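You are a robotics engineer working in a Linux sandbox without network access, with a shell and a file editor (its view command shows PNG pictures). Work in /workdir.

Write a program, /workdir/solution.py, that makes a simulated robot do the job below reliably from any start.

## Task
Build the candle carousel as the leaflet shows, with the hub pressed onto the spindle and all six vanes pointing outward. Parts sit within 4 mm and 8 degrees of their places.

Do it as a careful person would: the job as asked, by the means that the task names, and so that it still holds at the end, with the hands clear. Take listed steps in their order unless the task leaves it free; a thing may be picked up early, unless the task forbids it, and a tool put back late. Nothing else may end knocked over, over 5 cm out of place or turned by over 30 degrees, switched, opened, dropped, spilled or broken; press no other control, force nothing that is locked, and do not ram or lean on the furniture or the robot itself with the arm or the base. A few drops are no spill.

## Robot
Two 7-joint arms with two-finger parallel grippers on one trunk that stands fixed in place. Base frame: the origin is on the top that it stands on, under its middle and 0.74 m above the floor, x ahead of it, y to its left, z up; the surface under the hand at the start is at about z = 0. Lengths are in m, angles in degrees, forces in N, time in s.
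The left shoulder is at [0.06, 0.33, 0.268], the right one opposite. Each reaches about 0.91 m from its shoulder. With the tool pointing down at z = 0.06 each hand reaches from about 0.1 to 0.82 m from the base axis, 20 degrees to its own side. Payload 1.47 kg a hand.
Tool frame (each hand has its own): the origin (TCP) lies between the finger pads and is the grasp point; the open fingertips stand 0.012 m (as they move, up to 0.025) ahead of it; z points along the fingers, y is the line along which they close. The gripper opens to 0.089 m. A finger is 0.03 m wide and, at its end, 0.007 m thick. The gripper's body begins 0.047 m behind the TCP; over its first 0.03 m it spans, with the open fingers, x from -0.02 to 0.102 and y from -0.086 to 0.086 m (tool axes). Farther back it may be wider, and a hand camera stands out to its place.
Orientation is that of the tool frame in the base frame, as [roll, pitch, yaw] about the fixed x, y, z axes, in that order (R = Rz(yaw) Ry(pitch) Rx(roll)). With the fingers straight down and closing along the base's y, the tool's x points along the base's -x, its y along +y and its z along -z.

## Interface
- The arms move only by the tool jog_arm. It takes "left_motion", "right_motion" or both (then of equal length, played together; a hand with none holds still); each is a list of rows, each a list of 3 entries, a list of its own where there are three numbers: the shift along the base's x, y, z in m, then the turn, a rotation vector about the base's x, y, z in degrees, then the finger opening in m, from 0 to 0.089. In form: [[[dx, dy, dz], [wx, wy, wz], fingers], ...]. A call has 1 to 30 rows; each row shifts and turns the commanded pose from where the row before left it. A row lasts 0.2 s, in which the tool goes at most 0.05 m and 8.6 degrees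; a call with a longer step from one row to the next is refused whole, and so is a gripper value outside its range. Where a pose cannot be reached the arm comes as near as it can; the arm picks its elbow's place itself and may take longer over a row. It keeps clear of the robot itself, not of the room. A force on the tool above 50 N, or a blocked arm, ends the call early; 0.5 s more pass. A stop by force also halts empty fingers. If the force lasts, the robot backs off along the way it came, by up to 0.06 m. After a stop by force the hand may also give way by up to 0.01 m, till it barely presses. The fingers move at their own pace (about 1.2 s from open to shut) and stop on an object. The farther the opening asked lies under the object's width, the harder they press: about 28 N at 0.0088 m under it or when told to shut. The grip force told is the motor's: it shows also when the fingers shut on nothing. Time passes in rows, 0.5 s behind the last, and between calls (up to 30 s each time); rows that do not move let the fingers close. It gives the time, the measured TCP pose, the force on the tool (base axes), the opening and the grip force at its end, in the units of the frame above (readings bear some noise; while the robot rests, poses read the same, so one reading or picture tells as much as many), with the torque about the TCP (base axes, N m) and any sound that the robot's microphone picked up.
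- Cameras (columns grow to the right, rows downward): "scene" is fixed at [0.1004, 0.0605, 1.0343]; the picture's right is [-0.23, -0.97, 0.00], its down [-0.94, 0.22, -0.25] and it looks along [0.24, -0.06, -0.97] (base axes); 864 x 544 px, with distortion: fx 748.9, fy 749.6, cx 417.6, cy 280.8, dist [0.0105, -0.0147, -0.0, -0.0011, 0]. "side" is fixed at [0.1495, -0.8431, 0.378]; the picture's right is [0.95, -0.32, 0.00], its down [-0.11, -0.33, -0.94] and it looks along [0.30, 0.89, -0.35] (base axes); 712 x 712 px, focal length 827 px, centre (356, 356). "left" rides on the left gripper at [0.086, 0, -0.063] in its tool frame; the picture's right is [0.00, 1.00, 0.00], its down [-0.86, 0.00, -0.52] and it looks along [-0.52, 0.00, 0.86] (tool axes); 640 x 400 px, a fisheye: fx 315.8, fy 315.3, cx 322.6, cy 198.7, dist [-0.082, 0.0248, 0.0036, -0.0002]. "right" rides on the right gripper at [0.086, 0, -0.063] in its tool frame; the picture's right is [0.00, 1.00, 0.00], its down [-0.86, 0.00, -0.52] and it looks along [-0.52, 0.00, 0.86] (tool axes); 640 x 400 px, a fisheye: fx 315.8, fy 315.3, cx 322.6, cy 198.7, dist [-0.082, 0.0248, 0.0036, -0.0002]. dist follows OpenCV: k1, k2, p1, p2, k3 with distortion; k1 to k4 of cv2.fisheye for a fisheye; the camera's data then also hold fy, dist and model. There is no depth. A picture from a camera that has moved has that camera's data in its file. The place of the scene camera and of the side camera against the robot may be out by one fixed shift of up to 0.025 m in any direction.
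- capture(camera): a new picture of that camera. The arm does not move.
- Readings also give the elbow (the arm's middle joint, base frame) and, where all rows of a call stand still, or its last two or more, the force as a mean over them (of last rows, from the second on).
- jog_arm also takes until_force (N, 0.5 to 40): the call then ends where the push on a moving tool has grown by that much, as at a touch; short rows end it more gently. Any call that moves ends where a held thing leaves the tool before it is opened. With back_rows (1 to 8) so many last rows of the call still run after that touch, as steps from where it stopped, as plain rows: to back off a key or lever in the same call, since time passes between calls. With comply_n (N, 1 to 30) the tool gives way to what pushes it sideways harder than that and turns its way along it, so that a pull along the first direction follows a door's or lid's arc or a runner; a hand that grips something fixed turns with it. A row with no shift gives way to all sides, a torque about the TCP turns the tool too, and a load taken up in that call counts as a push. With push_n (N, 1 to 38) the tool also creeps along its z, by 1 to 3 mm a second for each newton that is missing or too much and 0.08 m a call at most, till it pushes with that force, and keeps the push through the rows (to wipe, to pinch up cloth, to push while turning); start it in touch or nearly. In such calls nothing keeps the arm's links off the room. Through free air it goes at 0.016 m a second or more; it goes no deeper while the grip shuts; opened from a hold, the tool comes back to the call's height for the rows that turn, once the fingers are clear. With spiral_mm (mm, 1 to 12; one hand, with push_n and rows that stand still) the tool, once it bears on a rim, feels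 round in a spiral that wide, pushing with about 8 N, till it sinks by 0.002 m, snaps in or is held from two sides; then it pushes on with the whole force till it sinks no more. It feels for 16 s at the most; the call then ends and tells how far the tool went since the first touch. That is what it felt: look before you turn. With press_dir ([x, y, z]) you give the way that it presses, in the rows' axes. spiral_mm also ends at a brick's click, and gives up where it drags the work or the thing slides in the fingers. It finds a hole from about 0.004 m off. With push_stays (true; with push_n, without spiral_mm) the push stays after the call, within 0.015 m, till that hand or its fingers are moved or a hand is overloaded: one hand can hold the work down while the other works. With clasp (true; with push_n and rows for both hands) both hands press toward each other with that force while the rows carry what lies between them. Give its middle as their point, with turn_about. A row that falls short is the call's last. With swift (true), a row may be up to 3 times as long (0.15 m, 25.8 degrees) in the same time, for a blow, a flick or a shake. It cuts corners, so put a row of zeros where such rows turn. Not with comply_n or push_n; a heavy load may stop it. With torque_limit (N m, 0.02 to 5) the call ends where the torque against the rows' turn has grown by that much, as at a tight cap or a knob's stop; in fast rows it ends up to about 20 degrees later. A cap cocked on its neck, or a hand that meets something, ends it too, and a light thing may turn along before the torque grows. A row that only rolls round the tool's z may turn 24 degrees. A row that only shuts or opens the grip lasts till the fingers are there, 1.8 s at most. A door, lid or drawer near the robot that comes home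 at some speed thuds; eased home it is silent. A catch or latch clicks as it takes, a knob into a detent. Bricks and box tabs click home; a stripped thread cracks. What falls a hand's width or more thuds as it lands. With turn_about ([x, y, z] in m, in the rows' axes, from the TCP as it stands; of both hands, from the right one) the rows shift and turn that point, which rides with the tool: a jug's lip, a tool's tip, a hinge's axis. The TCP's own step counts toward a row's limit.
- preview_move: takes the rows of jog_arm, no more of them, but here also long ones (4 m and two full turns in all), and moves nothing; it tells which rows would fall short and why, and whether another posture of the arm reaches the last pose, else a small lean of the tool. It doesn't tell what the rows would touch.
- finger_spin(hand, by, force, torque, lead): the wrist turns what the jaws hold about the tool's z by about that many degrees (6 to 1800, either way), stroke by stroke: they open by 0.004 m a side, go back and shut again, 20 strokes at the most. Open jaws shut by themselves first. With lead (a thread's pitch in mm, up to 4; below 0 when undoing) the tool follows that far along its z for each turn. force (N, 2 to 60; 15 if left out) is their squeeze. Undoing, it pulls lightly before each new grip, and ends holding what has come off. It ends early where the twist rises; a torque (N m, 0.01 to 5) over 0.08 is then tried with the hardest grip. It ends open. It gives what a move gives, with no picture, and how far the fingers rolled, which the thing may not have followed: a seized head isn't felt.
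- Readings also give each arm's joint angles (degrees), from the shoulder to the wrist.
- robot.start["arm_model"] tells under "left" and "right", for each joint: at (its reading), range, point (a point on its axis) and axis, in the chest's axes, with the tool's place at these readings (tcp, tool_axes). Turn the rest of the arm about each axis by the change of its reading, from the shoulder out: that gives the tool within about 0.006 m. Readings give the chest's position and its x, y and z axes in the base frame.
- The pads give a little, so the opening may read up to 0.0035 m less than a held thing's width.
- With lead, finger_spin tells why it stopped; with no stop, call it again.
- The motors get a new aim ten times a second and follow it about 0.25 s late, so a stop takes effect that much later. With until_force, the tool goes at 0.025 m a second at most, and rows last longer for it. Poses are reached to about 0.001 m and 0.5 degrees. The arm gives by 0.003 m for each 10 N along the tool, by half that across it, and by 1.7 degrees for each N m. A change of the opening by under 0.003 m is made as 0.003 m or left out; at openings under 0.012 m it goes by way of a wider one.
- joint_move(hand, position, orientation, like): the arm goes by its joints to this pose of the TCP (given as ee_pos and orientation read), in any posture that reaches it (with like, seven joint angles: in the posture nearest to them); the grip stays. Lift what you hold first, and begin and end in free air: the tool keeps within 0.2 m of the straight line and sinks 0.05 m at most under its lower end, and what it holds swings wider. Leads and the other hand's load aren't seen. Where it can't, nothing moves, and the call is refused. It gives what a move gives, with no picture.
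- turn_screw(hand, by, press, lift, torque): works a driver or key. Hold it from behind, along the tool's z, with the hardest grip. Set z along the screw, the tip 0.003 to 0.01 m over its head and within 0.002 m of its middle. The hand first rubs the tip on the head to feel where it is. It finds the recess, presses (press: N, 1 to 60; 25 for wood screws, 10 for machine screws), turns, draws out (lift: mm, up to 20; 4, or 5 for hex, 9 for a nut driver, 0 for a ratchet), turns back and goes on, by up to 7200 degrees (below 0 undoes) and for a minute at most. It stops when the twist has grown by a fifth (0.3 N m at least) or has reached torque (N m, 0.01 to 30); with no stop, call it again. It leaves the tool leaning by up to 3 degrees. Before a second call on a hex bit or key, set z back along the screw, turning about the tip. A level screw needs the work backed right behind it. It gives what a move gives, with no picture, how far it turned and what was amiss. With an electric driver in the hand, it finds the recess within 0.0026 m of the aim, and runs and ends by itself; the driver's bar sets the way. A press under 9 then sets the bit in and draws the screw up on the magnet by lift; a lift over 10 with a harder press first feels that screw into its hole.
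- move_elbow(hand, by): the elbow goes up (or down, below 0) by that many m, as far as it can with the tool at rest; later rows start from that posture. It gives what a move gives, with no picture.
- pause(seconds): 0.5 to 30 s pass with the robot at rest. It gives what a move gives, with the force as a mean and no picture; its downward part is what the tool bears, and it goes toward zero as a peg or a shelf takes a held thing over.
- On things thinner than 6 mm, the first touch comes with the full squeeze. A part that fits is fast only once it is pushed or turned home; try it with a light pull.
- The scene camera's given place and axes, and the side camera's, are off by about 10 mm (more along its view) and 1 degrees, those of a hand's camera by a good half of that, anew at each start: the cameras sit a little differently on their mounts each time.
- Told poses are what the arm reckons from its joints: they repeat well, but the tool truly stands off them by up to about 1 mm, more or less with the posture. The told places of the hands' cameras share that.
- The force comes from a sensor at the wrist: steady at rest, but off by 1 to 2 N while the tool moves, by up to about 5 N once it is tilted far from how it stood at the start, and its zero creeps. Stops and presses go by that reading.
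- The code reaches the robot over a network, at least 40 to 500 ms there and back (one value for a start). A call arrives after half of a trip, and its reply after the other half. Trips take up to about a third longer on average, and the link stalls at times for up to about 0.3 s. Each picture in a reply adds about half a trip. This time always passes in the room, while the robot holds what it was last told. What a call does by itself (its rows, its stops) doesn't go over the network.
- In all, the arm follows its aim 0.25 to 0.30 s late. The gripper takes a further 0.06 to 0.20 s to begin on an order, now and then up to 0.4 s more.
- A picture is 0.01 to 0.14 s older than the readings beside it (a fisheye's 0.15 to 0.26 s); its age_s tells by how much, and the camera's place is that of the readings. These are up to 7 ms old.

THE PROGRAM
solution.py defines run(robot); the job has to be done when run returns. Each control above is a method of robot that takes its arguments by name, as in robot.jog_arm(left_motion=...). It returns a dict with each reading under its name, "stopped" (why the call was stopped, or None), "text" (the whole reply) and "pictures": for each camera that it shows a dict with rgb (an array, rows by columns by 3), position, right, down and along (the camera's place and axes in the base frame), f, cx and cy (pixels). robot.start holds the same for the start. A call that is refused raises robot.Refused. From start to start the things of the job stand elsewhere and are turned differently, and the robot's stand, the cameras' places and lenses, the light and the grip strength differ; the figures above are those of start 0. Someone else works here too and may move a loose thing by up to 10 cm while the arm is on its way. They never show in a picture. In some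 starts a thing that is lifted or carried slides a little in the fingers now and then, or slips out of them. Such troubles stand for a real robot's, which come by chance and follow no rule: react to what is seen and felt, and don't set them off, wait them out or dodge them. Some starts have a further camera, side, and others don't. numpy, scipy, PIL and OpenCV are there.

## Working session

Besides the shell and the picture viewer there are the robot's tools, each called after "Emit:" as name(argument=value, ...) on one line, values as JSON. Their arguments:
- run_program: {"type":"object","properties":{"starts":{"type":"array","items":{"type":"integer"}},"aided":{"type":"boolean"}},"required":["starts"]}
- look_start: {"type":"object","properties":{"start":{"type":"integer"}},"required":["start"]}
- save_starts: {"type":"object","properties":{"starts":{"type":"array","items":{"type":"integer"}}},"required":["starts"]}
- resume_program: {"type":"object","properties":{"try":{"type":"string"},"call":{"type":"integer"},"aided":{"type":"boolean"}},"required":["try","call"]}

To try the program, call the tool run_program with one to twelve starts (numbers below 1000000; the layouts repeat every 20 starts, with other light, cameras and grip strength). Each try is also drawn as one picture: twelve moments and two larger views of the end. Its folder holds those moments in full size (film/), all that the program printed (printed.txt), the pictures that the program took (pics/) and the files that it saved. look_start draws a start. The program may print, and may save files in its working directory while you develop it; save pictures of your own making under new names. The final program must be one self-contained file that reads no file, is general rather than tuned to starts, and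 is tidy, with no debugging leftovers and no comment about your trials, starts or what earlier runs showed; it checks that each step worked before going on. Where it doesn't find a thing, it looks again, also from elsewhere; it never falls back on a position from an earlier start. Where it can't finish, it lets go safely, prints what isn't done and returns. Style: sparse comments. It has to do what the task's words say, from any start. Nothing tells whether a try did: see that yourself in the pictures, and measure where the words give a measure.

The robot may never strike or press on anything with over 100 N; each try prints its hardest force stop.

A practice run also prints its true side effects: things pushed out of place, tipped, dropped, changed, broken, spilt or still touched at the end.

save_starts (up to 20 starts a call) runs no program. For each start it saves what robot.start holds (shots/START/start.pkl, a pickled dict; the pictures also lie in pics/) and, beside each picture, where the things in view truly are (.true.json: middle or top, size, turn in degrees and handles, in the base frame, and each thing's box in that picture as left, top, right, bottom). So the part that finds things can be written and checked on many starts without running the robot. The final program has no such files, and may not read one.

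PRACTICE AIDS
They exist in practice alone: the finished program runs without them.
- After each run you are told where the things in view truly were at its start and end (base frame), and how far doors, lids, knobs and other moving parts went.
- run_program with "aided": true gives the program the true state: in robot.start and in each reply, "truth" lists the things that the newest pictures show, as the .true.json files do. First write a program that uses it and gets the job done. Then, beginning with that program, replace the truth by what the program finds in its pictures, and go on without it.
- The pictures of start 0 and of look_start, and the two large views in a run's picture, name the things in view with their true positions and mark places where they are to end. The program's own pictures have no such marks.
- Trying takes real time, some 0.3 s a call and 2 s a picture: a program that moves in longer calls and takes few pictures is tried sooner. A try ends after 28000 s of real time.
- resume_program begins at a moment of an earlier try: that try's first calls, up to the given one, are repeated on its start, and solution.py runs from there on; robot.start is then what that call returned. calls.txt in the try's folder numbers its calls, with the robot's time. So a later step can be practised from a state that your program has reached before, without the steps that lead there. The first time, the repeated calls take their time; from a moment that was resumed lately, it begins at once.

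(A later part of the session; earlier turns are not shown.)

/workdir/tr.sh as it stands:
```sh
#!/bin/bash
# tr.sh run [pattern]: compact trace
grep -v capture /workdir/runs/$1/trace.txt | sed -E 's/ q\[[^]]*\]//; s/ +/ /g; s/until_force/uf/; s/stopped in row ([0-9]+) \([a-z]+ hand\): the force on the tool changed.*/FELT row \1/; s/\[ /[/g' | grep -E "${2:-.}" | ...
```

```bash
cd /workdir; W=200 ./tr.sh 033_start166 | awk '/lay out/{n++} n==1' | sed -E 's/ x \[[^]]*\]//' | cut -c1-175 | head -18; W=200 ./tr.sh 033_start166 "lay out|tracked" | sed -E 's/ x \[[^]]*\]//' | cut -c1-200; echo; W=200 ./tr.sh 034_start168 "bridge|FELT" | sed -E 's/ x \[[^]]*\]//' | cut -c1-175 | grep -v "plan bridge.*cost [6-9]" | head -14
```

```text
 lay out bridge right cost 2.15 [320.19 151.31 36.31] yaw 144.6 lean [-11.68 -15.5 ] [217.52 182.72 40.77] yaw 80.0 lean [10. 56.72] [206.33 198.88 24.89] yaw -117.1 lean [-5.
 #184 t408 jog l 21r p[390.6 480.8 360.1] o[180. 0. -50.] F[0.1 -0.2 -0.3] gap 88.8/0 e0.55 
 #188 t417 jog r 30r p[356.5 -129.8 342. ] o[-179.1 19.2 -159.4] F[0.5 0.2 -0.6] gap 44.0/0 e0.53 
 #189 t420 jog r 13r p[320.7 151.3 91. ] o[-179.1 19.3 -159.4] F[0.3 0. -0.8] gap 44.0/0 e0.53 
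 bridge: score 0.62 n 65 [318.94 160.31 12.23] yaw -36.3 lean [-68.19 49.94] TRUE[0.4 0.5 0.7] yaw -36.0 tilt 90
 #191 t424 jog r 9r p[317.6 146.8 74.3] o[173.9 20.9 141.4] F[0. -0.3 -0.4] gap 44.0/0 e0.51 
 #192 t426 jog r 8r {'uf': 8} p[319.7 150.4 35.1] o[173.9 20.9 141.5] F[0.1 0. -0.1] gap 44.0/0 e0.49 
 bridge: score 0.67 n 122 [318.78 160.19 12.57] yaw -35.6 lean [-68.21 48.79] TRUE[0.3 0.3 0.9] yaw -36.0 tilt 90
 #194 t428 jog r 1r p[319.7 150.2 34.6] o[174. 20.9 141.5] F[0.1 0. -0.2] gap 12.0/26 e0.49 
 #195 t430 jog r 4r p[319.8 150.5 64.5] o[173.9 20.8 141.5] F[0.4 0.2 -1. ] gap 12.0/26 e0.50 
 #197 t435 jog r 19r p[218.1 182.7 71.4] o[-122.4 -0.2 80.1] F[0.1 -0.6 -0.9] gap 12.0/26 e0.43 
 #198 t438 jog r 11r {'uf': 4} p[218.6 183.2 41.3] o[-122.4 -0.2 80.1] F[-0.1 -0.7 -0.6] gap 12.0/26 e0.41 
 #199 t440 jog r 1r p[218.4 183.1 41.4] o[-122.4 -0.2 80.1] F[-0.1 -0.8 -0.4] gap 43.6/0 e0.41 
 #200 t443 jog r 7r p[251.8 176.5 63.5] o[-122.4 -0.2 80.1] F[-0.3 -0.5 -0.5] gap 43.6/0 e0.41 
Setback: no hand could bring the bridge to its place as it lay
 #201 t447 jog r 16r p[251.8 176.5 360.2] o[-122.5 -0.2 80.1] F[0.1 -0.2 -0.3] gap 43.6/0 e0.48 
 #203 t453 jog r 23r p[306.3 -30. 334.2] o[-179.9 -6.8 -80.1] F[0.1 0.1 -0.1] gap 88.8/0 e0.56 
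 #206 t457 jog r 10r p[351.6 -212.7 326.4] o[-179.7 -0.2 -10. ] F[-0.1 -0.1 -0.4] gap 88.8/0 e0.54 
 tracked bridge: score 0.74 n 192 [318.29 159.78 12.58] yaw -35.5 lean [72.82 -52.02] TRUE[-0.2 -0.1 1.6] yaw -36.0 tilt 90
 lay out bridge right cost 2.15 [320.19 151.31 36.31] yaw 144.6 lean [-11.68 -15.5 ] [217.52 182.72 40.77] yaw 80.0 lean [10. 56.72] [206.33 198.88 24.89] yaw -117.1 lean [-5.63 -31.91]
 tracked bridge: score 0.83 n 215 [192.94 206.47 12. ] yaw 60.1 lean [44.78 77.77] TRUE[-0.9 0.5 1. ] yaw -120.0 tilt 90
 lay out bridge right cost 2.17 [183.73 178.66 35.87] yaw 60.2 lean [17.03 -10.1 ] [146.77 -166.12 41.82] yaw -10.0 lean [-60.27 10.63] [161. -194.31 21.07] yaw -27.7 lean [28.36 -5. ]
 tracked bridge: score 0.62 n 162 [150.29 -213.15 12.65] yaw 152.1 lean [-78.94 41.69] TRUE[0.1 -0.8 1.7] yaw 151.0 tilt 90
 lay out bridge left cost 2.07 [178.03 -221.37 36.94] yaw 152.4 lean [9.52 16.52] [306.77 193.88 41.82] yaw -10.0 lean [-60.27 10.63] [321. 165.69 21.07] yaw -27.7 lean [28.36 -5. ]
 tracked bridge: score 0.89 n 209 [309.62 148.06 11.58] yaw 151.7 lean [78.85 -42.42] TRUE[-0.5 -0.7 0.5] yaw -29.0 tilt 90
 lay out bridge left cost 1.98 [307. 156.5 35.25] yaw -28.4 lean [8.99 17.64] [222.72 222.48 40.77] yaw -10.0 lean [56.72 -10. ] [238.88 233.67 24.89] yaw 152.9 lean [-31.91 5.63]
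 tracked bridge: score 0.82 n 212 [237.62 233.17 11.56] yaw 155.2 lean [-81.45 37.64] TRUE[-0.9 -0.4 0.6] yaw -25.0 tilt 90
 lay out bridge left cost 1.86 [294.32 213.44 35.39] yaw -24.7 lean [8.6 17.99] [309.14 261.8 42.89] yaw 140.0 lean [-46.88 39.34] [323.72 204.43 17.04] yaw -57.7 lean [22.06 -18.51]

 lay out bridge right cost 0.58 [470.89 89.25 25.51] yaw 165.4 lean [0.02 0.1 ] [193. -57.16 28.5 ] yaw 120.0 lean [0. -0.] [160. -0. 2.5] yaw 120.0 lean [0. 0.]
 bridge: score 0.97 n 101 [407.86 104.63 -0.04] yaw 165.2 lean [0.05 -0.02] TRUE[0.9 -0.4 -0. ] yaw -15.0 tilt 0
 bridge: score 0.78 n 133 [407.91 104.77 0.02] yaw 165.2 lean [0.1 0.09] TRUE[0.9 -0.2 0. ] yaw -15.0 tilt 0
Setback: no hand could bring the bridge to its place as it lay
 found bridge 1.83 0.95 [159.71 0.57 -0.05] yaw 120.1 lean [-0. -0.] TRUE[-0.3 0.6 -0.1] yaw -60.0 tilt 0
 plan bridge left cost 1.76 [175.74 -27.12 25.95] yaw -59.9 lean [-0. -0.] [355.7 -39.26 191.67] yaw -81.7 lean [0.04 0.08]
 bridge: score 0.91 n 88 [159.47 -0.45 0.15] yaw 120.0 lean [0.04 0.06] TRUE[-0.5 -0.5 0.1] yaw -60.0 tilt 0
 #252 t445 jog l 8r {'uf': 8} p[176.1 -29.3 35.6] o[179.9 0.1 -60. ] F[-0.1 0.1 1.2] gap 44.1/0 e0.55 FELT row 8
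Setback: the fingers met something on their way to the bridge
 bridge: score 0.16 n 17 [157.09 1.19 0.01] yaw 119.4 lean [0. -0.] TRUE[-25.9 76.2 0. ] yaw -60.0 tilt 0
 found bridge 1.82 0.97 [183.08 -74.15 -0.41] yaw 119.9 lean [-0. 0.] TRUE[0.1 0.8 -0.4] yaw -60.0 tilt 0
 plan bridge left cost 1.60 [199.03 -101.89 25.59] yaw -60.1 lean [-0. 0.] [355.72 -39.09 191.6 ] yaw -81.6 lean [0.02 0.07]
 bridge: score 0.85 n 82 [182.88 -74.56 0.69] yaw 119.9 lean [0.13 0.07] TRUE[-0.1 0.4 0.7] yaw -60.0 tilt 0
 bridge: score 0.79 n 154 [183.19 -74.21 -0.15] yaw 120.1 lean [0.41 0.26] TRUE[0.2 0.7 -0.1] yaw -60.0 tilt 0
```

```bash
cd /workdir; ls; wc -l src/*.py; ls runs | tail -8; cat build.py
```

```text
build.py
dev
moves.py
ov.py
pics
runs
shots
show.py
solution.py
src
start0
tr.sh
truth.py
v
  203 src/a_core.py
  280 src/b_parts.py
  226 src/c_vision.py
  183 src/d_arm.py
  175 src/e_world.py
  791 src/f_job.py
 1858 total
031_start178
032_start166
032_start168
032_start169
032_start171
033_start166
034_start168
035_start171
"""python3 build.py [final] [NAME=value ...]: joins src/ into solution.py; lines ending in #dev are for development only."""
import glob, re, sys
def source(final=False, **flags):
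    text = ''.join(open(f).read() for f in sorted(glob.glob('/workdir/src/*.py')))
    if final:
        return ''.join(l for l in text.splitlines(True) if not l.rstrip().endswith('#dev'))
    flags = dict(dict(RESUME=None, STOP=None, DROP=None, REPLAY=False), **flags)
    return text + open('/workdir/dev/shim.py').read() + ''.join(f'{k} = {v!r}\n' for k, v in flags.items())
if __name__ == '__main__':
    flags = dict(a.split('=') for a in sys.argv[1:] if '=' in a)
    text = source('final' in sys.argv, **flags)
    compile(text, 'solution.py', 'exec')
    open('/workdir/solution.py', 'w').write(text)
    print(len(text.splitlines()), 'lines')
```

```bash
cd /workdir; cat src/f_job.py | sed -n 1,420p
```

```text
# ---------------------------------------------------------------- moving about and looking

RACKS, TALLEST = 32 * MM, 255 * MM
COUNTS = {Base: 1, Spindle: 1, Vane: 6, Hub: 1, Bridge: 1, Taper: 4, Pillar: 2}
OVERVIEW = [(0.3, 0.0, 260, 15), (0.28, 0.2, 190, 22), (0.33, 0.3, 100, 25), (0.35, 0.25, 35, 22)]
FURTHER = [(0.48, 0.05, 310, 30), (0.16, 0.1, 200, 35), (0.2, 0.5, 140, 30), (0.45, 0.48, 75, 30)]
FALLEN = (3, 3, 1, 1.5, 1.5, 3)


class Seat:
    def __init__(self, kind, support, at, yaw=0):
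        self.kind, self.support, self.place = kind, support, frame(np.array(at) * MM) @ spin(yaw)

    @property
    def pose(self):
        return self.support.pose @ self.place

    def nearest(self, pose):
        """The seated pose that is turned most like the given one."""
        yaw = heading((inverse(self.pose) @ pose)[:3, 0])
        return self.pose @ spin(yaw if self.kind.notch < 180 else yaw - wrap(yaw, self.kind.notch))

    def bears(self, pose):
        miss, (height, angle) = offset(self.nearest(pose), pose), self.kind.latitude
        return np.linalg.norm(miss[:2]) < 7 and -7 < miss[2] < height and np.linalg.norm(miss[3:]) < angle


class Bench:
    """The two arms and what is known of the parts on the table."""

    def __init__(self, robot):
        self.robot = robot
        self.arms = [Arm(robot, 'left'), Arm(robot, 'right')]
        self.things = [Thing(kind) for kind, count in COUNTS.items() for _ in range(count)]
        self.base, self.spindle, self.hub = (self.all(kind)[0] for kind in (Base, Spindle, Hub))
        self.failures, self.racks, self.finds = [], [], collections.Counter()

    def all(self, kind):
        return [thing for thing in self.things if thing.kind is kind]

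    def known(self, *without):
        return [thing for thing in self.things if thing.known and thing not in without]

    def lost(self, kind=None):
        return [thing for thing in self.things if thing.lost and kind in (None, thing.kind)]

    def obstacles(self, *without):
        return np.vstack([KEEP_OUT] + [thing.room() for thing in self.known(*without)])

    def around(self, thing):
        """What the hand has to miss when it takes a part."""
        return np.vstack([self.obstacles(thing)] + self.racks * (thing.fallen or not thing.kind.rack))

    def solids(self, *without):
        return [solid for thing in self.known(*without) for solid in placed(thing.kind.solids, thing.pose)]

    def cost(self, arm, tool, gap, obstacles):
        """How tight and how awkward a pose is, and whether one like it has failed before."""
        boxes = hand_boxes(gap)
        room = arm.leeway(tool, boxes, obstacles)
        low = min(lowest(tool, boxes), arm.links(tool)[0, 2] - 0.1)
        strain = max(arm.strain(tool), arm.strain(raised(tool, 0.06)))
        failed = sum(0.35 * (np.abs(offset(T, tool)).max() < 25)
                     + 0.15 * (np.linalg.norm(arm.wrist(T) - arm.wrist(tool)) < 0.03)
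                     for other, T in self.failures if other is arm)
        failed += sum(0.15 * (apart(T, tool) < 0.018) for _, T in self.failures)
        tight = max(0, 1 - room / 0.025) ** 2 + 300 * max(0, 0.006 - min(room, headroom(tool, boxes, obstacles)))
        return strain ** 2 + 5 * max(0, strain - 0.8) + tight + 3000 * max(0, -low) + failed

    def route(self, arm, lead, goal, gap, load=None, grip=None):
        """Key poses of the lowest free way that the arm can follow, from the end of the lead to over the goal."""
        obstacles, boxes, start = self.obstacles(load), hand_boxes(gap), lead[-1]
        floor, previews = TALLEST if self.base.lost else RACKS, 0

        def room(T):
            least = min(arm.room(T, boxes, obstacles), lowest(T, boxes) - floor)
            if load:
                least = min(least, gap_between(load.room(T @ grip), obstacles), bottom(load.kind, T @ grip) - floor)
            return least

        for margin in (14 * MM, 6 * MM) if headroom(goal, boxes, obstacles) > 0 else ():
            for height in np.arange(min(start[2, 3], goal[2, 3]), 0.49, 0.015):
                A, B = (raised(T, max(0, height - T[2, 3])) for T in (start, goal))
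                if min(room(A), room(B)) < margin:
                    continue
                middle = [0.36, (A[1, 3] + B[1, 3]) / 2, max(A[2, 3], B[2, 3])]
                for keys in ([A, B], [A, frame(A[:3, 3], B[:3, :3]), B], [A, frame(B[:3, 3], A[:3, :3]), B],
                             [A, frame(middle, A[:3, :3]), frame(middle, B[:3, :3]), B]):
                    ease = max(1.3, arm.strain(A), arm.strain(B)) + 0.01
                    if previews < 8 and all(room(T) > margin and arm.strain(T) < ease
                                            for P, Q in zip(keys, keys[1:]) for T in arm.between(P, Q, 0.012)):
                        previews += 1
                        if arm.reaches(lead + keys + [goal]):
                            return lead + keys
        raise NoWay(f'the {arm.side} arm has no free way')

    def travel(self, arm, goal, down=True):
        keys = self.route(arm, [arm.aimed], goal, max(arm.gap, arm.opening), arm.load, arm.grip)
        arm.play(arm.path(keys + [goal] * down) or [arm.aimed])

    def park(self, arm):
        try:
            if apart(arm.pose, arm.home) > 0.02:
                self.travel(arm, arm.home)
        except NoWay:
            arm.unwind()
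        arm.ease()

    def use(self, arm):
        """Gets the other arm out of the way, and eases this one if its posture has wandered far."""
        for other in self.arms:
            if other is not arm or arm.contorted():
                self.park(other)

    def pictures(self, arm, choices):
        """A picture for each list of poses, from the first of them that the arm can reach."""
        shots = []
        for poses in choices:
            for T in poses:
                try:
                    self.travel(arm, T)
                except NoWay:
                    continue
                shots.append(arm.look())
                break
        if not shots:
            raise NoWay(f'the {arm.side} camera cannot be brought into place')
        return shots

    def overview(self, arm, places):
        self.use(arm)
        arm.opening = 89
        return self.pictures(arm, [[viewpoint(np.array([x, y * arm.sign, 0]), 0.42, yaw * arm.sign, slope)]
                                   for x, y, yaw, slope in places])

    def views(self, arm, target, distance, slope, headings):
        """Pictures of a place, each taken along a heading and from a distance, or as near to these as is easy."""
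        obstacles, choices = self.obstacles(), []
        for yaw in headings:
            ways = [(self.cost(arm, T, arm.opening, obstacles) + (a / 50) ** 2 + 30 * back, T)
                    for a in range(-60, 61, 15) for back in (0, 0.07, 0.14)
                    for T in [viewpoint(target, distance + back, yaw * arm.sign + a, slope)]
                    if arm.leeway(T, hand_boxes(arm.opening), obstacles) > 8 * MM]
            choices += [[T for _, T in sorted(ways, key=lambda way: way[0])[:3]]] * bool(ways)
        return self.pictures(arm, sorted(choices, key=lambda poses: arm.twist(poses[0]), reverse=arm.twist(arm.pose) > 180))

    def calibrate(self, arm, shots):
        """Finds how the arm's camera sits on the hand, and corrects the pictures by it."""
        def adopt(x):
            arm.fix = nudge(x)
            for shot in shots:
                shot.correct(arm.told_mount, arm.fix)

        arm.told_mount = told_mount(shots)
        adopt(np.zeros(6))
        rough = max((fix_by_fingers(shot) for shot in shots[:2]), key=lambda fit: fit.count)
        dbg('fingers', rough, offset(MOUNT, arm.told_mount))  #dev
        adopt(rough.x)
        score, base = search(shots, Base.marks, Base.rests[0], Base.turns, *TABLE, count=1, cell=3 * MM)[0]
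        if score < 0.35:
            raise Trouble('the base is not in sight')
        close = []
        for yaw, slope, opening in ((20, 30, 89), (130, 12, 45), (240, 30, 24)):
            arm.opening = opening
            arm.go(viewpoint(base[:3, 3] + Z * 0.02, 0.22, yaw * arm.sign, slope), 0.045)
            close.append(arm.look())
        arm.opening = 89
        arm.go(raised(arm.pose, arm.home[2, 3] - arm.pose[2, 3]), 0.045)
        base = match(Base, base, close[:1], Base.spread, reaches=(10, 6, 4, 2)).pose
        fit = fix_by_base(close + shots[:1], base, rough.x)
        dbg('calibration', fit, score)  #dev
        if fit.score < 0.7:
            raise Trouble('the pictures of the base do not agree')
        adopt(fit.x)
        arm.calibrated = True

    def fit(self, thing, shots, spread=None):
        others = self.solids(thing, *(arm.load for arm in self.arms))
        others += [solid for arm in self.arms if arm.load for solid in placed(arm.load.kind.solids, arm.pose @ arm.grip)]
        if thing.seat:
            others += placed(thing.kind.plugs, thing.pose)
        elif thing.kind.rack and not thing.fallen:
            others.append(post((0, 30), (thing.kind.rack, 30), thing.pose[:2, 3] / MM))
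        shots = sorted(shots, key=lambda shot: apart(shot.pose, thing.pose))[:4]
        return match(thing.kind, thing.settled(), shots, spread or (FALLEN if thing.fallen else thing.kind.spread), others)

    def confirm(self, thing, shots, spread=None):
        """Measures a part anew, or notes that it is no longer where it was. The base may be out of view."""
        fit = self.fit(thing, shots, spread)
        dbg(thing.kind.name, fit, true_error(thing.kind, fit.pose))  #dev
        if fit.score >= (0.3 if thing is self.base or thing.seat else 0.37 if thing.fallen else 0.45):
            thing.put(fit.pose)
        elif thing is not self.base or len(fit.good) > 10:
            thing.lose()
        return not thing.lost

    def recheck(self, thing, shots, spread=None):
        if not self.confirm(thing, shots, spread):
            raise Trouble(f'the {thing.kind.name} is not where it was')

    def survey(self, shots):
        """Searches the pictures for parts that stand on the table and, the first time, in their racks.
        A part that was found twice to no avail may not lie flat, and is left to the closer search once."""
        for kind in [kind for kind in COUNTS if self.lost(kind) and not (kind.rack and self.racks)]:
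            if self.finds[kind] > 1 and kind is not Base:
                self.finds[kind] = 1
                continue
            found, probe = [], Thing(kind)
            for rest in kind.rests:
                for score, pose in search(shots, kind.marks, rest, kind.turns, *TABLE, COUNTS[kind] + 4, kind.cell * MM):
                    probe.lay(pose)
                    if gap_between(probe.room(), self.obstacles()) > -8 * MM:
                        fit = self.fit(probe, shots)
                        found.append((fit.score + score, fit.score, pose, fit.pose))
            for total, score, rest, pose in sorted(found, key=lambda entry: -entry[0]):
                vacant = gap_between(probe.room(pose), self.obstacles()) > -6 * MM
                if score > 0.5 and total > 0.9 and vacant and self.lost(kind):
                    thing = self.lost(kind)[0]
                    if kind is Base:
                        # Pillars that stand in it hide which way it faces, so it is taken to have turned least.
                        turned = heading(thing.pose[:3, 0]) - heading(pose[:3, 0])
                        period = 90 if any(pillar.seat for pillar in self.all(Pillar)) else 180
                        pose = pose @ spin(turned - wrap(turned, period))
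                    thing.lay(rest)
                    thing.put(pose)
                    self.finds[kind] += 1
                    dbg(f'found {kind.name} {total:.2f} {score:.2f}', thing.pose, true_error(kind, pose))  #dev
        self.racks = self.racks or [self.rack(thing) for thing in self.known() if thing.kind.rack]

    def rack(self, thing):
        """The room of the rack about a part. It runs along the row of a kind, and across the vanes."""
        kind, (behind, ahead, beside) = thing.kind, thing.kind.bed
        row = np.mean([other.pose[:3, 3] for other in self.known() if other.kind is kind], axis=0) - thing.pose[:3, 3]
        T = frame(thing.pose[:3, 3] * [1, 1, 0]) @ spin(heading(thing.pose[:3, 0] if kind is Vane else row))
        points = [[x, y, kind.rack - 7] for x in np.linspace(8 - behind, ahead - 8, 5) for y in np.linspace(8 - beside, beside - 8, 3)]
        return balls(apply(T, np.array(points) * MM) / MM, 9)

    def make_out(self, kind, pose, shots):
        """The best match of a part that lies about at a pose, whichever side of it is up."""
        def merit(fit):
            return fit.merit() + 8 * min(0, bottom(kind, fit.pose) / MM + 3)

        others, opposite = self.solids(self.base), kind.flips[len(kind.flips) // 2]
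        fits = [match(kind, pose @ flip, shots, (6, 6, 6, 10, 10, 10), others, (10, 7, 4, 2.5)) for flip in kind.flips]
        poses = [fit.pose for fit in sorted(fits, key=merit)[-3:]]
        return max((match(kind, T, shots, (4, 4, 4, 6, 6, 6), others) for T in poses + [poses[-1] @ opposite]), key=merit)

    def traces(self, kind, shots, seats):
        """Matches of a part that may lie anyhow or stand askew at one of the seats, best first."""
        alike = self.racks if kind is Bridge else []
        alike = np.vstack([KEEP_OUT, *alike] + [thing.room() for thing in self.known(self.base, *self.all(Bridge))])
        shots, found = [shot.without(alike) for shot in shots], []
        starts = [entry for rest in kind.falls + kind.rests
                  for entry in search(shots, kind.trail, rest, range(0, 360, 10), *WIDE, 6, 4 * MM)]
        for pose in [pose for _, pose in sorted(starts, key=lambda entry: -entry[0])[:14]] + [seat.pose for seat in seats]:
            near = sorted(shots, key=lambda shot: shot.remoteness(middle(kind, pose)))[:4]
            pose = climb(near, kind.trail, pose, (8, 7, 6, 5, 4, 3, 2, 1.5))
            if all(np.linalg.norm(middle(kind, pose) - middle(kind, fit.pose)) > 0.01 or fit.score < 0.6 for fit in found):
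                found.append(self.make_out(kind, pose, near))
        return sorted((fit for fit in found if self.plausible(kind, fit.pose)), key=Fit.merit, reverse=True)

    def plausible(self, kind, pose):
        """Whether a pose is over the table, and not that of another part of the kind."""
        return bottom(kind, pose) > -9 * MM and all(np.linalg.norm(middle(kind, pose) - middle(kind, thing.pose)) > 8 * MM
                                                    for thing in self.known() if thing.kind is kind)

    def close_ups(self, target):
        for arm in sorted(self.arms, key=lambda arm: arm.stretch(target)):
            with contextlib.suppress(NoWay):
                self.use(arm)
                arm.opening = 89
                return self.views(arm, target, 0.22, 25, (60, 180, 300))
        return []

    def track(self, thing, shots, seats):
        """Looks for a part that has fallen, and measures from nearby how it lies."""
        kind = thing.kind
        for fit in self.traces(kind, shots, seats)[:2]:
            dbg(f'trace {kind.name}', fit, true_error(kind, fit.pose))  #dev
            if fit.score < 0.45:
                break
            target = middle(kind, fit.pose)
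            near = sorted(self.close_ups(target) + shots, key=lambda shot: shot.remoteness(target))[:3]
            fit = self.make_out(kind, fit.pose, near)
            dbg(f'tracked {kind.name}', fit, true_error(kind, fit.pose))  #dev
            if fit.score > 0.53 and self.plausible(kind, fit.pose):
                roll = heading(-fit.pose[2, :3]) if kind.slants else 0
                thing.lay(fit.pose @ spin(roll), fallen=True)
                break


# ---------------------------------------------------------------- the job

ASIDE = [(0, 0), (0, 0), (1.2, 0), (-1.2, 0), (0, 1), (0, -1), (2.4, 0), (-2.4, 0), (0, 0)]
SIGHTING = {Bridge: (0.15, 0.15, 0.1, 0.02, 0.02, 0.1), Hub: (0.15, 0.15, 0.1, 0.02, 0.02, 0.1), Vane: (3, 3, 1, 0.7, 0.7, 8)}
SEATED = {Pillar: (0.3, 0.3, 0.4, 2, 2, 0), Spindle: (0.3, 0.3, 0.4, 2, 2, 0), Taper: (0.5, 0.5, 2, 2, 2, 0),
          Bridge: (1, 1, 2, 1, 1, 1), Hub: (1, 1, 2, 1, 1, 6), Vane: (1, 1, 2, 3, 3, 3)}
MISHAPS = 20


def centred(grip, hold):
    """The pose that a part takes in the tool's frame once the fingers have squared it up."""
    x = offset(frame(), grip @ hold)
    return nudge(x * [1, 0, 1, 0, 1, 0]) @ inverse(hold)


class Job(Bench):
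    def __init__(self, robot):
        super().__init__(robot)
        self.presses, self.snapped, self.places = 0, False, OVERVIEW
        self.seats = ([Seat(Pillar, self.base, (x, 0, 7)) for x in (-62, 62)]
                      + [Seat(Spindle, self.base, (0, 0, 6)), Seat(Bridge, self.base, (0, 0, 166))]
                      + [Seat(Taper, self.base, (*cup, 22)) for cup in Base.cups] + [Seat(Hub, self.base, (0, 0, 203))]
                      + [Seat(Vane, self.hub, level(a) * Hub.socket + Z * Hub.top, a) for a in range(0, 360, 60)])

    def occupant(self, seat):
        return next((thing for thing in self.things if thing.seat is seat), None)

    def empty(self):
        return [seat for seat in self.seats if not self.occupant(seat)]

    def pressed(self):
        return self.snapped or self.presses >= 3

    def locked(self, thing):
        """Whether a part that was put on later holds this one in its place."""
        if self.pressed():
            return thing.kind not in (Taper, Vane)
        cover = {Pillar: Bridge, Spindle: Bridge, Bridge: Hub}.get(thing.kind)
        return any(other.seat for other in self.all(cover))

    def due(self):
        """The empty seats of the leaflet's next step."""
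        empty = self.empty()
        return [seat for seat in empty if seat.kind is empty[0].kind]

    # ------------------------------------------------------------ planning

    def options(self, thing, seat):
        """Ways to bring a part to a seat: cost, arm, hold in the part's frame, the part's turn on the seat."""
        kind, turns = thing.kind, np.arange(0, 360, thing.kind.notch)
        if kind is Hub:
            # The right hand cannot turn to point straight away from its shoulder, so that way goes between two sockets.
            turns = turns + heading(seat.pose[:3, 3] - self.arms[1].shoulder) + 30 - heading(seat.pose[:3, 0])
        obstacles, around = self.around(thing), self.obstacles(thing, seat.support, *[self.spindle] * (kind is Hub))
        for arm in self.arms:
            for rank, hold in enumerate(kind.holds + kind.slants * thing.fallen):
                picks = [(self.cost(arm, tool, kind.opening, obstacles)
                          + 0.4 * overlap((tool @ MOUNT)[:3, 3], thing.room(), obstacles), arm.twist(tool), a)
                         for a in range(0, 360, kind.symmetry) for tool in [thing.pose @ spin(a) @ hold]]
                places = [(self.cost(arm, tool, kind.opening, around), arm.twist(tool), b)
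                          for b in turns for tool in [seat.pose @ spin(b) @ hold]]
                cost, a, b = min((first + second + abs(before - after) / 1500, a, b)
                                 for first, before, a in picks for second, after, b in places)
                parked = apart(arm.pose, arm.home) < 0.02
                yield cost + 0.15 * (rank + parked), thing, seat, arm, spin(a) @ hold, spin(b - a)

    def choose(self, seats):
        kind, support = seats[0].kind, seats[0].support
        free = [thing for thing in self.known() if thing.kind is kind and not thing.seat]
        if not free:
            raise Trouble(f'a {kind.name} is missing')
        free = sorted((thing for thing in free if thing.fallen), key=lambda thing: -middle(kind, thing.pose)[2])[:1] or free
        pairs = [(0, thing, seat) for thing in free for seat in seats]
        if kind is Vane:
            # The wheel will overhang the nearest vanes, so they go first, to another side. A one-sided wheel tips the frame.
            stock = frame(np.mean([thing.pose[:3, 3] for thing in free], axis=0))
            free = sorted(free, key=lambda thing: apart(thing.pose, support.pose))[:2]
            seats = sorted(seats, key=lambda seat: apart(seat.pose, stock))
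            weight = -sum(seat.place[:3, 0] for seat in seats)
            tipping = [max(0, np.linalg.norm(weight + seat.place[:3, 0]) - 1) for seat in seats]
            pairs = [(1.5 * i + (j < 2 and len(seats) > 4) + 4 * tipping[j], thing, seat)
                     for i, thing in enumerate(free) for j, seat in enumerate(seats)]
        return min(((cost + extra, *rest) for extra, thing, seat in pairs for cost, *rest in self.options(thing, seat)),
                   key=lambda option: option[0])

    def rehearse(self, arm, thing, hold, place):
        """Whether the arm can follow the whole way from taking a part to letting it go."""
        pick = thing.pose @ hold
        if arm.room(pick, hand_boxes(thing.kind.opening), self.around(thing)) > -1.5 * MM:
            self.use(arm)
            with contextlib.suppress(NoWay):
                lead = self.route(arm, [arm.aimed], pick, thing.kind.opening) + [pick]
                self.route(arm, lead, place, thing.kind.width, thing, inverse(hold))
                return True
        self.failures += [(arm, pick), (arm, place)]
        return False

    def plan(self, seats):
        """The best way of the next step. A part on the table that no hold suits is laid out anew instead."""
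        for _ in range(6):
            _, thing, seat, arm, hold, turned = self.choose(seats)
            dbg(f'plan {thing.kind.name} {arm.side} cost {_:.2f}', thing.pose @ hold, seat.pose @ turned @ hold)  #dev
            if thing.fallen and self.cost(arm, thing.pose @ hold, thing.kind.opening, self.around(thing)) > 3:
                break
            if self.rehearse(arm, thing, hold, seat.pose @ turned @ hold):
                return thing, seat, arm, hold, turned
        if thing.fallen or not thing.kind.rack:
            self.lay_out(thing)
        raise Trouble(f'no hand could bring the {thing.kind.name} to its place as it lay')

    def layouts(self, thing):
        """Ways to lay a part on a free spot so that a hold suits it: cost, arm, pinch, the tool's pose there."""
        kind, obstacles = thing.kind, self.around(thing)
        # Off its middle, one finger fits into a narrow gap beside the part and draws it out as it shuts.
        play = ((kind.opening - kind.width) / 2 - 2) * MM
        pinches = [(abs(side), pinch @ frame(Y * side * play)) for pinch in kind.pinches for side in (0, -1, 1)
                   if clearance(pinch, hand_boxes(kind.opening)[3:], kind.room) > 0]
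        picks = [(self.cost(arm, thing.pose @ pinch, kind.opening, obstacles) + extra + short / 20, arm, pinch, tool)
                 for extra, pinch in pinches for tool, short in [set_down(kind, pinch)] for arm in self.arms]
        spots = [np.array([x, y, 0, 0]) for x in np.arange(0.16, 0.45, 0.04) for y in np.arange(-0.36, 0.41, 0.04)]
        later = kind.falls[0] @ (kind.slants or kind.holds)[0]
        for first, arm, pinch, tool in sorted(picks, key=lambda pick: pick[0])[:4]:
            spots.sort(key=lambda spot: 0.3 * arm.stretch(spot[:3]) - min(gap_between(spot[None], obstacles), 0.11))
            for T in (frame(spot[:3]) @ spin(a) for spot in spots[:10] for a in range(0, 360, 30)):
                pose = T @ tool @ inverse(pinch)
                again = frame(pose[:3, 3] * [1, 1, 0]) @ frame(axes=T[:3, :3]) @ later
                cost = (first + self.cost(arm, T @ tool, kind.opening, obstacles)
```

```bash
cd /workdir; cat src/f_job.py | sed -n 420,791p
```

```text
                cost = (first + self.cost(arm, T @ tool, kind.opening, obstacles)
                        + 100 * max(0, 0.03 - gap_between(thing.room(pose), obstacles))
                        + min(self.cost(other, again, kind.opening, obstacles) for other in self.arms))
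                yield cost, arm, pinch, T @ tool

    # ------------------------------------------------------------ handling

    def grasp(self, arm, thing, hold):
        kind = thing.kind

        def tool():
            return raised(thing.pose @ hold, max(0, -lowest(thing.pose @ hold, hand_boxes(kind.opening))))

        arm.opening, over = kind.opening, backed(tool(), 0.055)
        # A first look from one side gives the depth that the look along the fingers cannot.
        obstacles = self.around(thing)
        sides = [(a, T) for a in range(-56, 57, 14) for T in [frame(over[:3, 3], turn(Z * a) @ over[:3, :3])]
                 if 0 < arm.twist(over) + arm.sign * a < 360 and arm.leeway(T, hand_boxes(kind.opening), obstacles) > 0]
        sides.sort(key=lambda side: self.cost(arm, side[1], kind.opening, obstacles) - abs(side[0]) / 50)
        shots = self.pictures(arm, [[T for _, T in sides[:2]] + [over]])
        self.recheck(thing, shots)
        arm.go(backed(tool(), 0.04))
        if arm.feel(tool(), 8, 5 * MM) and apart(arm.pose, tool()) > 3 * MM:
            arm.go(backed(arm.aimed, 0.04), 0.01)
            raise Trouble(f'the fingers met something on their way to the {kind.name}')
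        self.recheck(thing, shots + [arm.look()])
        if apart(arm.pose, tool()) > 1.5 * MM:
            arm.go(tool())
        arm.open(kind.squeeze)
        if not arm.grips(kind):
            raise Trouble(f'the fingers missed the {kind.name}')

    def take(self, arm, thing, hold):
        self.grasp(arm, thing, hold)
        self.finds.clear()
        arm.load = thing
        arm.grip = arm.taken = centred(inverse(arm.pose) @ thing.pose, hold)
        arm.go(raised(arm.aimed, 0.03), 0.01)

    def sight(self, arm, seat=None):
        """Measures the held part and what it goes onto in one picture."""
        kind, shot = arm.load.kind, arm.look()
        fit = match_held(kind, arm.taken, shot, self.solids(arm.load))
        dbg(('slid ' if fit.slid else 'held ') + kind.name, fit, true_error(kind, shot.tool @ fit.pose))  #dev
        if not arm.grips(kind):
            raise Trouble(f'the {kind.name} has left the fingers')
        arm.grip = fit.pose
        if fit.slid:
            arm.taken = fit.pose
        if seat:
            self.recheck(seat.support, [shot], SIGHTING.get(kind))

    def insert(self, arm, seat, goal, rim, floor=0):
        """Lowers the held part past a rim to a floor, both in mm over its seat, and tries a little aside after a miss."""
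        kind = arm.load.kind
        force, clear = 4 if kind is Taper or floor else 10, True

        def height():
            return (arm.pose[2, 3] - goal()[2, 3]) / MM

        for along, across in ASIDE:
            yaw = split(goal())[1]
            aim = frame((level(yaw) * along + level(yaw + 90) * across) * MM) @ goal()
            if clear:
                for over in (5, 2):
                    arm.go(raised(aim, (rim + over) * MM))
            else:
                aim = raised(arm.aimed, -height() * MM)
            arm.feel(raised(aim, (floor or -kind.slack) * MM), force * (1 if clear else 1.5))
            dbg(f'inserted {kind.name} {along} {across}', offset(goal(), arm.pose), arm.force, true_error(kind, arm.pose @ arm.grip))  #dev
            if height() > floor + 3:
                self.sight(arm, seat)
            if height() < floor + (2 if clear else 3):
                return True
            clear = not clear or height() > rim - 4
            if clear:
                arm.go(raised(arm.aimed, max(2, rim + 3 - height()) * MM), 0.01)
        return False

    def approach(self, arm, seat, goal):
        """Brings the held part over its goal, which shifts with what the pictures show."""
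        hover = (arm.load.kind.depth + 18) * MM
        self.travel(arm, raised(goal(), hover), down=False)
        for _ in range(4):
            self.sight(arm, seat)
            over = raised(goal(), arm.pose[2, 3] - goal()[2, 3])
            if apart(arm.pose, over) < 5 * MM and apart(over, goal()) < hover + 0.04:
                break
            arm.play(arm.between(arm.aimed, over) + [over] + arm.between(over, raised(goal(), hover), 0.02))

    def bring(self, arm, seat, turned):
        kind = seat.kind

        def goal():
            return seat.pose @ turned @ inverse(arm.grip)

        def on_spindle():
            return frame((apply(self.spindle.pose, Z * 0.22) - apply(self.base.pose, Z * 0.226)) * [1, 1, 0]) @ goal()

        self.approach(arm, seat, goal)
        stages = {Bridge: [(on_spindle, kind.depth, 45), (goal, 18)], Hub: [(on_spindle, kind.depth)]}
        if not all(self.insert(arm, seat, *stage) for stage in stages.get(kind, [(goal, kind.depth)])):
            raise Trouble(f'the {kind.name} did not go in')

    def release(self, arm):
        opening, arm.load = arm.load.kind.opening, None
        arm.open(opening)
        arm.go(raised(arm.aimed, 0.055), 0.015)

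    def put_back(self, arm):
        thing = arm.load

        def goal():
            return thing.settled() @ inverse(arm.grip)

        self.approach(arm, None, goal)
        if not self.insert(arm, None, goal, 5 if thing.kind in (Bridge, Hub) else 24):
            arm.feel(goal(), 3)
        self.release(arm)

    def lay_out(self, thing):
        for _ in range(4):
            _, arm, pinch, place = min(self.layouts(thing), key=lambda way: way[0])
            dbg(f'lay out {thing.kind.name} {arm.side} cost {_:.2f}', thing.pose @ pinch, place, place @ inverse(pinch))  #dev
            if self.rehearse(arm, thing, pinch, place):
                break
        else:
            thing.lose()
            return
        self.failures.append((arm, thing.pose @ pinch))
        self.take(arm, thing, pinch)
        self.travel(arm, raised(place, 0.03))
        arm.feel(place, 4, 3 * MM)
        arm.load, thing.lost = None, True
        arm.open(thing.kind.opening)
        arm.go(arm.aimed @ frame(Z * -0.04), 0.008)

    def sits(self, thing, shots):
        fit = self.fit(thing, shots, SEATED[thing.kind])
        if not thing.seat.bears(fit.pose):
            # A hidden tip leaves the height open, so the seated pose stands unless it fits clearly worse.
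            firm = self.fit(thing, shots, [spread / 8 for spread in SEATED[thing.kind]])
            fit = firm if firm.count > 0.88 * fit.count else fit
        dbg(f'seated {thing.kind.name}', fit, offset(thing.seat.nearest(fit.pose), fit.pose), true_error(thing.kind, fit.pose))  #dev
        if fit.score < (thing.kind.proof if len(shots) > 1 else 0.5) or not thing.seat.bears(fit.pose):
            return False
        if thing.kind in (Pillar, Spindle, Hub) or thing.kind is Vane and len(shots) > 1:
            thing.put(fit.pose)
        return True

    def check_seated(self, thing, shots):
        if not self.sits(thing, shots):
            raise Trouble(f'the {thing.kind.name} does not seem to sit right')

    def mount(self, seats):
        """Takes a part and puts it on one of the seats."""
        thing, seat, arm, hold, turned = self.plan(seats)
        kind, tried = thing.kind, thing.pose @ hold
        if kind in (Bridge, Hub):
            self.inspect(arm)
        try:
            self.take(arm, thing, hold)
            tried, arm.heard = seat.pose @ turned @ hold, ''
            self.bring(arm, seat, turned)
        except Trouble:
            self.failures.append((arm, tried))
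            raise
        pose = arm.pose @ arm.grip
        thing.lay(seat.nearest(pose), seat)
        if kind is Hub:
            thing.put(pose)
            self.snapped = 'snap' in arm.heard
        self.release(arm)
        self.check_seated(thing, [arm.look()])

    def inspect(self, arm):
        """Measures the base and the tall parts that stand in it."""
        arm.opening = 70
        shots = self.views(arm, apply(self.base.pose, Z * 0.19), 0.18, 42, (100, 190))
        self.recheck(self.base, shots)
        for thing in self.known():
            if thing.seat and thing.kind in (Pillar, Spindle):
                thing.local = thing.rest
                self.check_seated(thing, shots)

    def press(self):
        """Pushes the hub home by its cap, and keeps the tool on the spindle's axis while the arm gives."""
        def tool(yaw):
            return tool_at(apply(self.hub.pose, Z * (Hub.top + fingertip(17) + 2) * MM), yaw)

        def effort(way):
            arm, yaw = way
            return self.cost(arm, tool(yaw), 36, obstacles) + np.linalg.norm(offset(arm.pose, tool(yaw))) / 200

        obstacles = self.obstacles(self.hub, self.spindle)
        arm, yaw = min(((arm, split(arm.pose)[1] + a) for arm in self.arms for a in range(0, 360, 30)), key=effort)
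        self.use(arm)
        arm.opening, arm.heard = 36, ''
        self.travel(arm, raised(tool(yaw), 0.025))
        self.check_seated(self.hub, [arm.look()])
        arm.feel(tool(yaw), 4, 3 * MM)
        arm.open(0)
        start, axis = arm.aimed, arm.pose[:3, 3]
        self.presses += 1
        for _ in range(22):
            self.snapped = 'snap' in arm.heard
            if self.snapped or arm.force[2] > 42:
                break
            arm.play([frame((axis - arm.pose[:3, 3]) * [1, 1, 0] - Z * 2 * MM) @ arm.aimed])
            dbg('press', true_error(Hub, self.hub.pose))  #dev
        arm.go(start, 4 * MM)
        arm.open(36)
        arm.go(raised(arm.aimed, 0.035), 0.015)
        self.check_seated(self.hub, [arm.look()])
        self.hub.rest = self.hub.local

    # ------------------------------------------------------------ the whole job

    def free_hands(self):
        for arm in self.arms:
            if arm.load:
                arm.wait(2)
                if arm.grips(arm.load.kind):
                    self.put_back(arm)
                else:
                    arm.load.lost, arm.load = True, None
            if arm.opening < 20:
                arm.open(arm.gap + 16)
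            if arm.pose[2, 3] < 0.33 and not arm.rise(arm.home[2, 3]):
                self.park(arm)

    def review(self):
        """Looks at the carousel from all round, notes which seats hold their parts, and returns the pictures."""
        shots = []
        for arm in sorted(self.arms, key=lambda arm: apart(arm.pose, arm.home), reverse=True):
            self.use(arm)
            arm.opening = 89
            shots += self.views(arm, apply(self.base.pose, Z * 0.13), 0.29, 42, (45, 225))
        self.recheck(self.base, shots)
        for seat in self.seats:
            if seat.kind is Hub and (self.hub.seat or self.hub.lost):
                self.find_wheel(seat, shots)
            thing = self.occupant(seat) or next(iter(self.lost(seat.kind)), None)
            if thing and (seat.support is self.base or seat.support.seat):
                if not thing.seat:
                    thing.lay(seat.pose, seat)
                if not self.sits(thing, shots) and not self.locked(thing):
                    thing.lose()
        return shots

    def sway(self):
        """How far the pillars' lean carries the hub off the base's axis."""
        tops = [apply(thing.pose, Z * 0.215) - apply(thing.seat.pose, Z * 0.215) for thing in self.all(Pillar) if thing.seat]
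        return sum(tops, np.zeros(3)) / 2 * [1, 1, 0]

    def find_wheel(self, seat, shots):
        """Finds how far the hub has turned, and leaves open which of its sockets hold the vanes."""
        poses = [frame(self.sway()) @ seat.nearest(self.hub.pose) @ spin(a) for a in range(-30, 30, 2)]
        scores = resemblance(shots, Hub.marks, poses)
        for socket in self.seats[-6:]:
            scores += np.maximum(resemblance(shots, Vane.marks, [T @ socket.place for T in poses]) - 0.3, 0)
            if self.occupant(socket):
                self.occupant(socket).lose()
        dbg('wheel', np.argmax(scores) * 2 - 30, self.sway() / MM, scores)  #dev
        self.hub.lay(poses[np.argmax(scores)], seat)

    def straighten(self):
        """Brings the frame upright by one of the vanes."""
        ways = [(self.cost(arm, thing.pose @ hold, Vane.opening, self.obstacles(thing, self.hub)), thing, arm, hold)
                for thing in self.all(Vane) for arm in self.arms for hold in Vane.holds]
        _, thing, arm, hold = min(ways, key=lambda way: way[0])
        self.use(arm)
        self.grasp(arm, thing, hold)
        arm.go(frame(-self.sway()) @ arm.aimed, 1.5 * MM)
        arm.open(Vane.opening)
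        arm.go(raised(arm.aimed, 0.055), 0.015)

    def tamp(self, vane):
        """Pushes a vane that has stuck in its socket home with the fingertips, right over its peg."""
        obstacles = self.obstacles(self.hub, *self.all(Vane))
        tools = [vane.seat.pose @ hold((1, 0, 11 + fingertip(0)), yaw=yaw) for yaw in (-90, 90)]
        arm, tool = min(((arm, tool) for arm in self.arms for tool in tools), key=lambda way: self.cost(*way, 0, obstacles))
        self.failures.append((arm, tool))
        self.use(arm)
        arm.open(0)
        self.travel(arm, raised(tool, 0.02))
        arm.feel(raised(tool, -3 * MM), 10)
        dbg('tamped', offset(tool, arm.pose), arm.force)  #dev
        arm.go(raised(arm.aimed, 0.06), 0.015)

    def finish(self):
        """Checks the whole carousel, and mends what is a little off so that it can be checked again."""
        self.review()
        if self.lost():
            raise Trouble(f'a {self.lost()[0].kind.name} is not on its seat')
        for vane in self.all(Vane):
            if offset(vane.seat.pose, vane.pose)[2] > 2:
                self.tamp(vane)
                raise Trouble('a vane had stuck in its socket')
        if np.linalg.norm(self.sway()) > 2.8 * MM:
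            self.straighten()
            raise Trouble('the frame was leaning')

    def take_stock(self):
        """Looks the table over from both sides and finds the parts that are not where they were."""
        shots = []
        for arm in sorted(self.arms, key=lambda arm: apart(arm.pose, arm.home), reverse=True):
            seen = self.overview(arm, self.places)
            if not arm.calibrated:
                self.calibrate(arm, seen)
            shots += seen
        for thing in self.known():
            if not thing.seat:
                self.confirm(thing, shots)
        self.survey(shots)
        if self.base.known and (self.lost() or len(self.empty()) < len(self.seats)):
            shots += self.review()
        for thing in self.lost() * self.base.known:
            self.track(thing, shots, [seat for seat in self.empty() if seat.kind is thing.kind and seat.support is self.base])
        self.places = OVERVIEW + FURTHER * bool(self.lost())
        if self.lost():
            raise Trouble(f'a {self.lost()[0].kind.name} is not in sight')

    def step(self):
        """Does what is next; true once the carousel is seen to be whole."""
        if self.hub.seat and not self.pressed():
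            self.press()
        elif self.due():
            if self.due()[0].kind is Hub:
                self.review()
            self.mount(self.due())
        else:
            self.finish()
            return True
        checkpoint(self)  #dev
        return False

    def build(self):
        unsure = True
        unsure = not RESUME  #dev
        for _ in range(MISHAPS):
            try:
                if unsure:
                    self.free_hands()
                    self.take_stock()
                    checkpoint(self)  #dev
                while not self.step():
                    pass
                return True
            except (Trouble, self.robot.Refused) as trouble:
                print(f'Setback: {trouble}')
                unsure = True
                halt(_ + 1)  #dev
        return False

    def withdraw(self):
        """Puts down what the hands hold and takes them clear, as far as that can be done."""
        for action in (self.free_hands, self.free_hands, *(lambda arm=arm: self.park(arm) for arm in self.arms)):
            try:
                action()
            except (Trouble, self.robot.Refused) as trouble:
                print(f'Setback: {trouble}')


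def run(robot):
    job = Job(robot)
    RESUME and restore(job, RESUME)  #dev
    whole = job.build()
    job.withdraw()
    undone = [f'a {seat.kind.name} is not in its place' for seat in job.empty()]
    undone += ['the hub was not heard to snap home'] * (not job.snapped) + ['the last check was not passed'] * (not whole)
    print('Not done: ' + '; '.join(undone) if undone else 'The carousel is built.')
```

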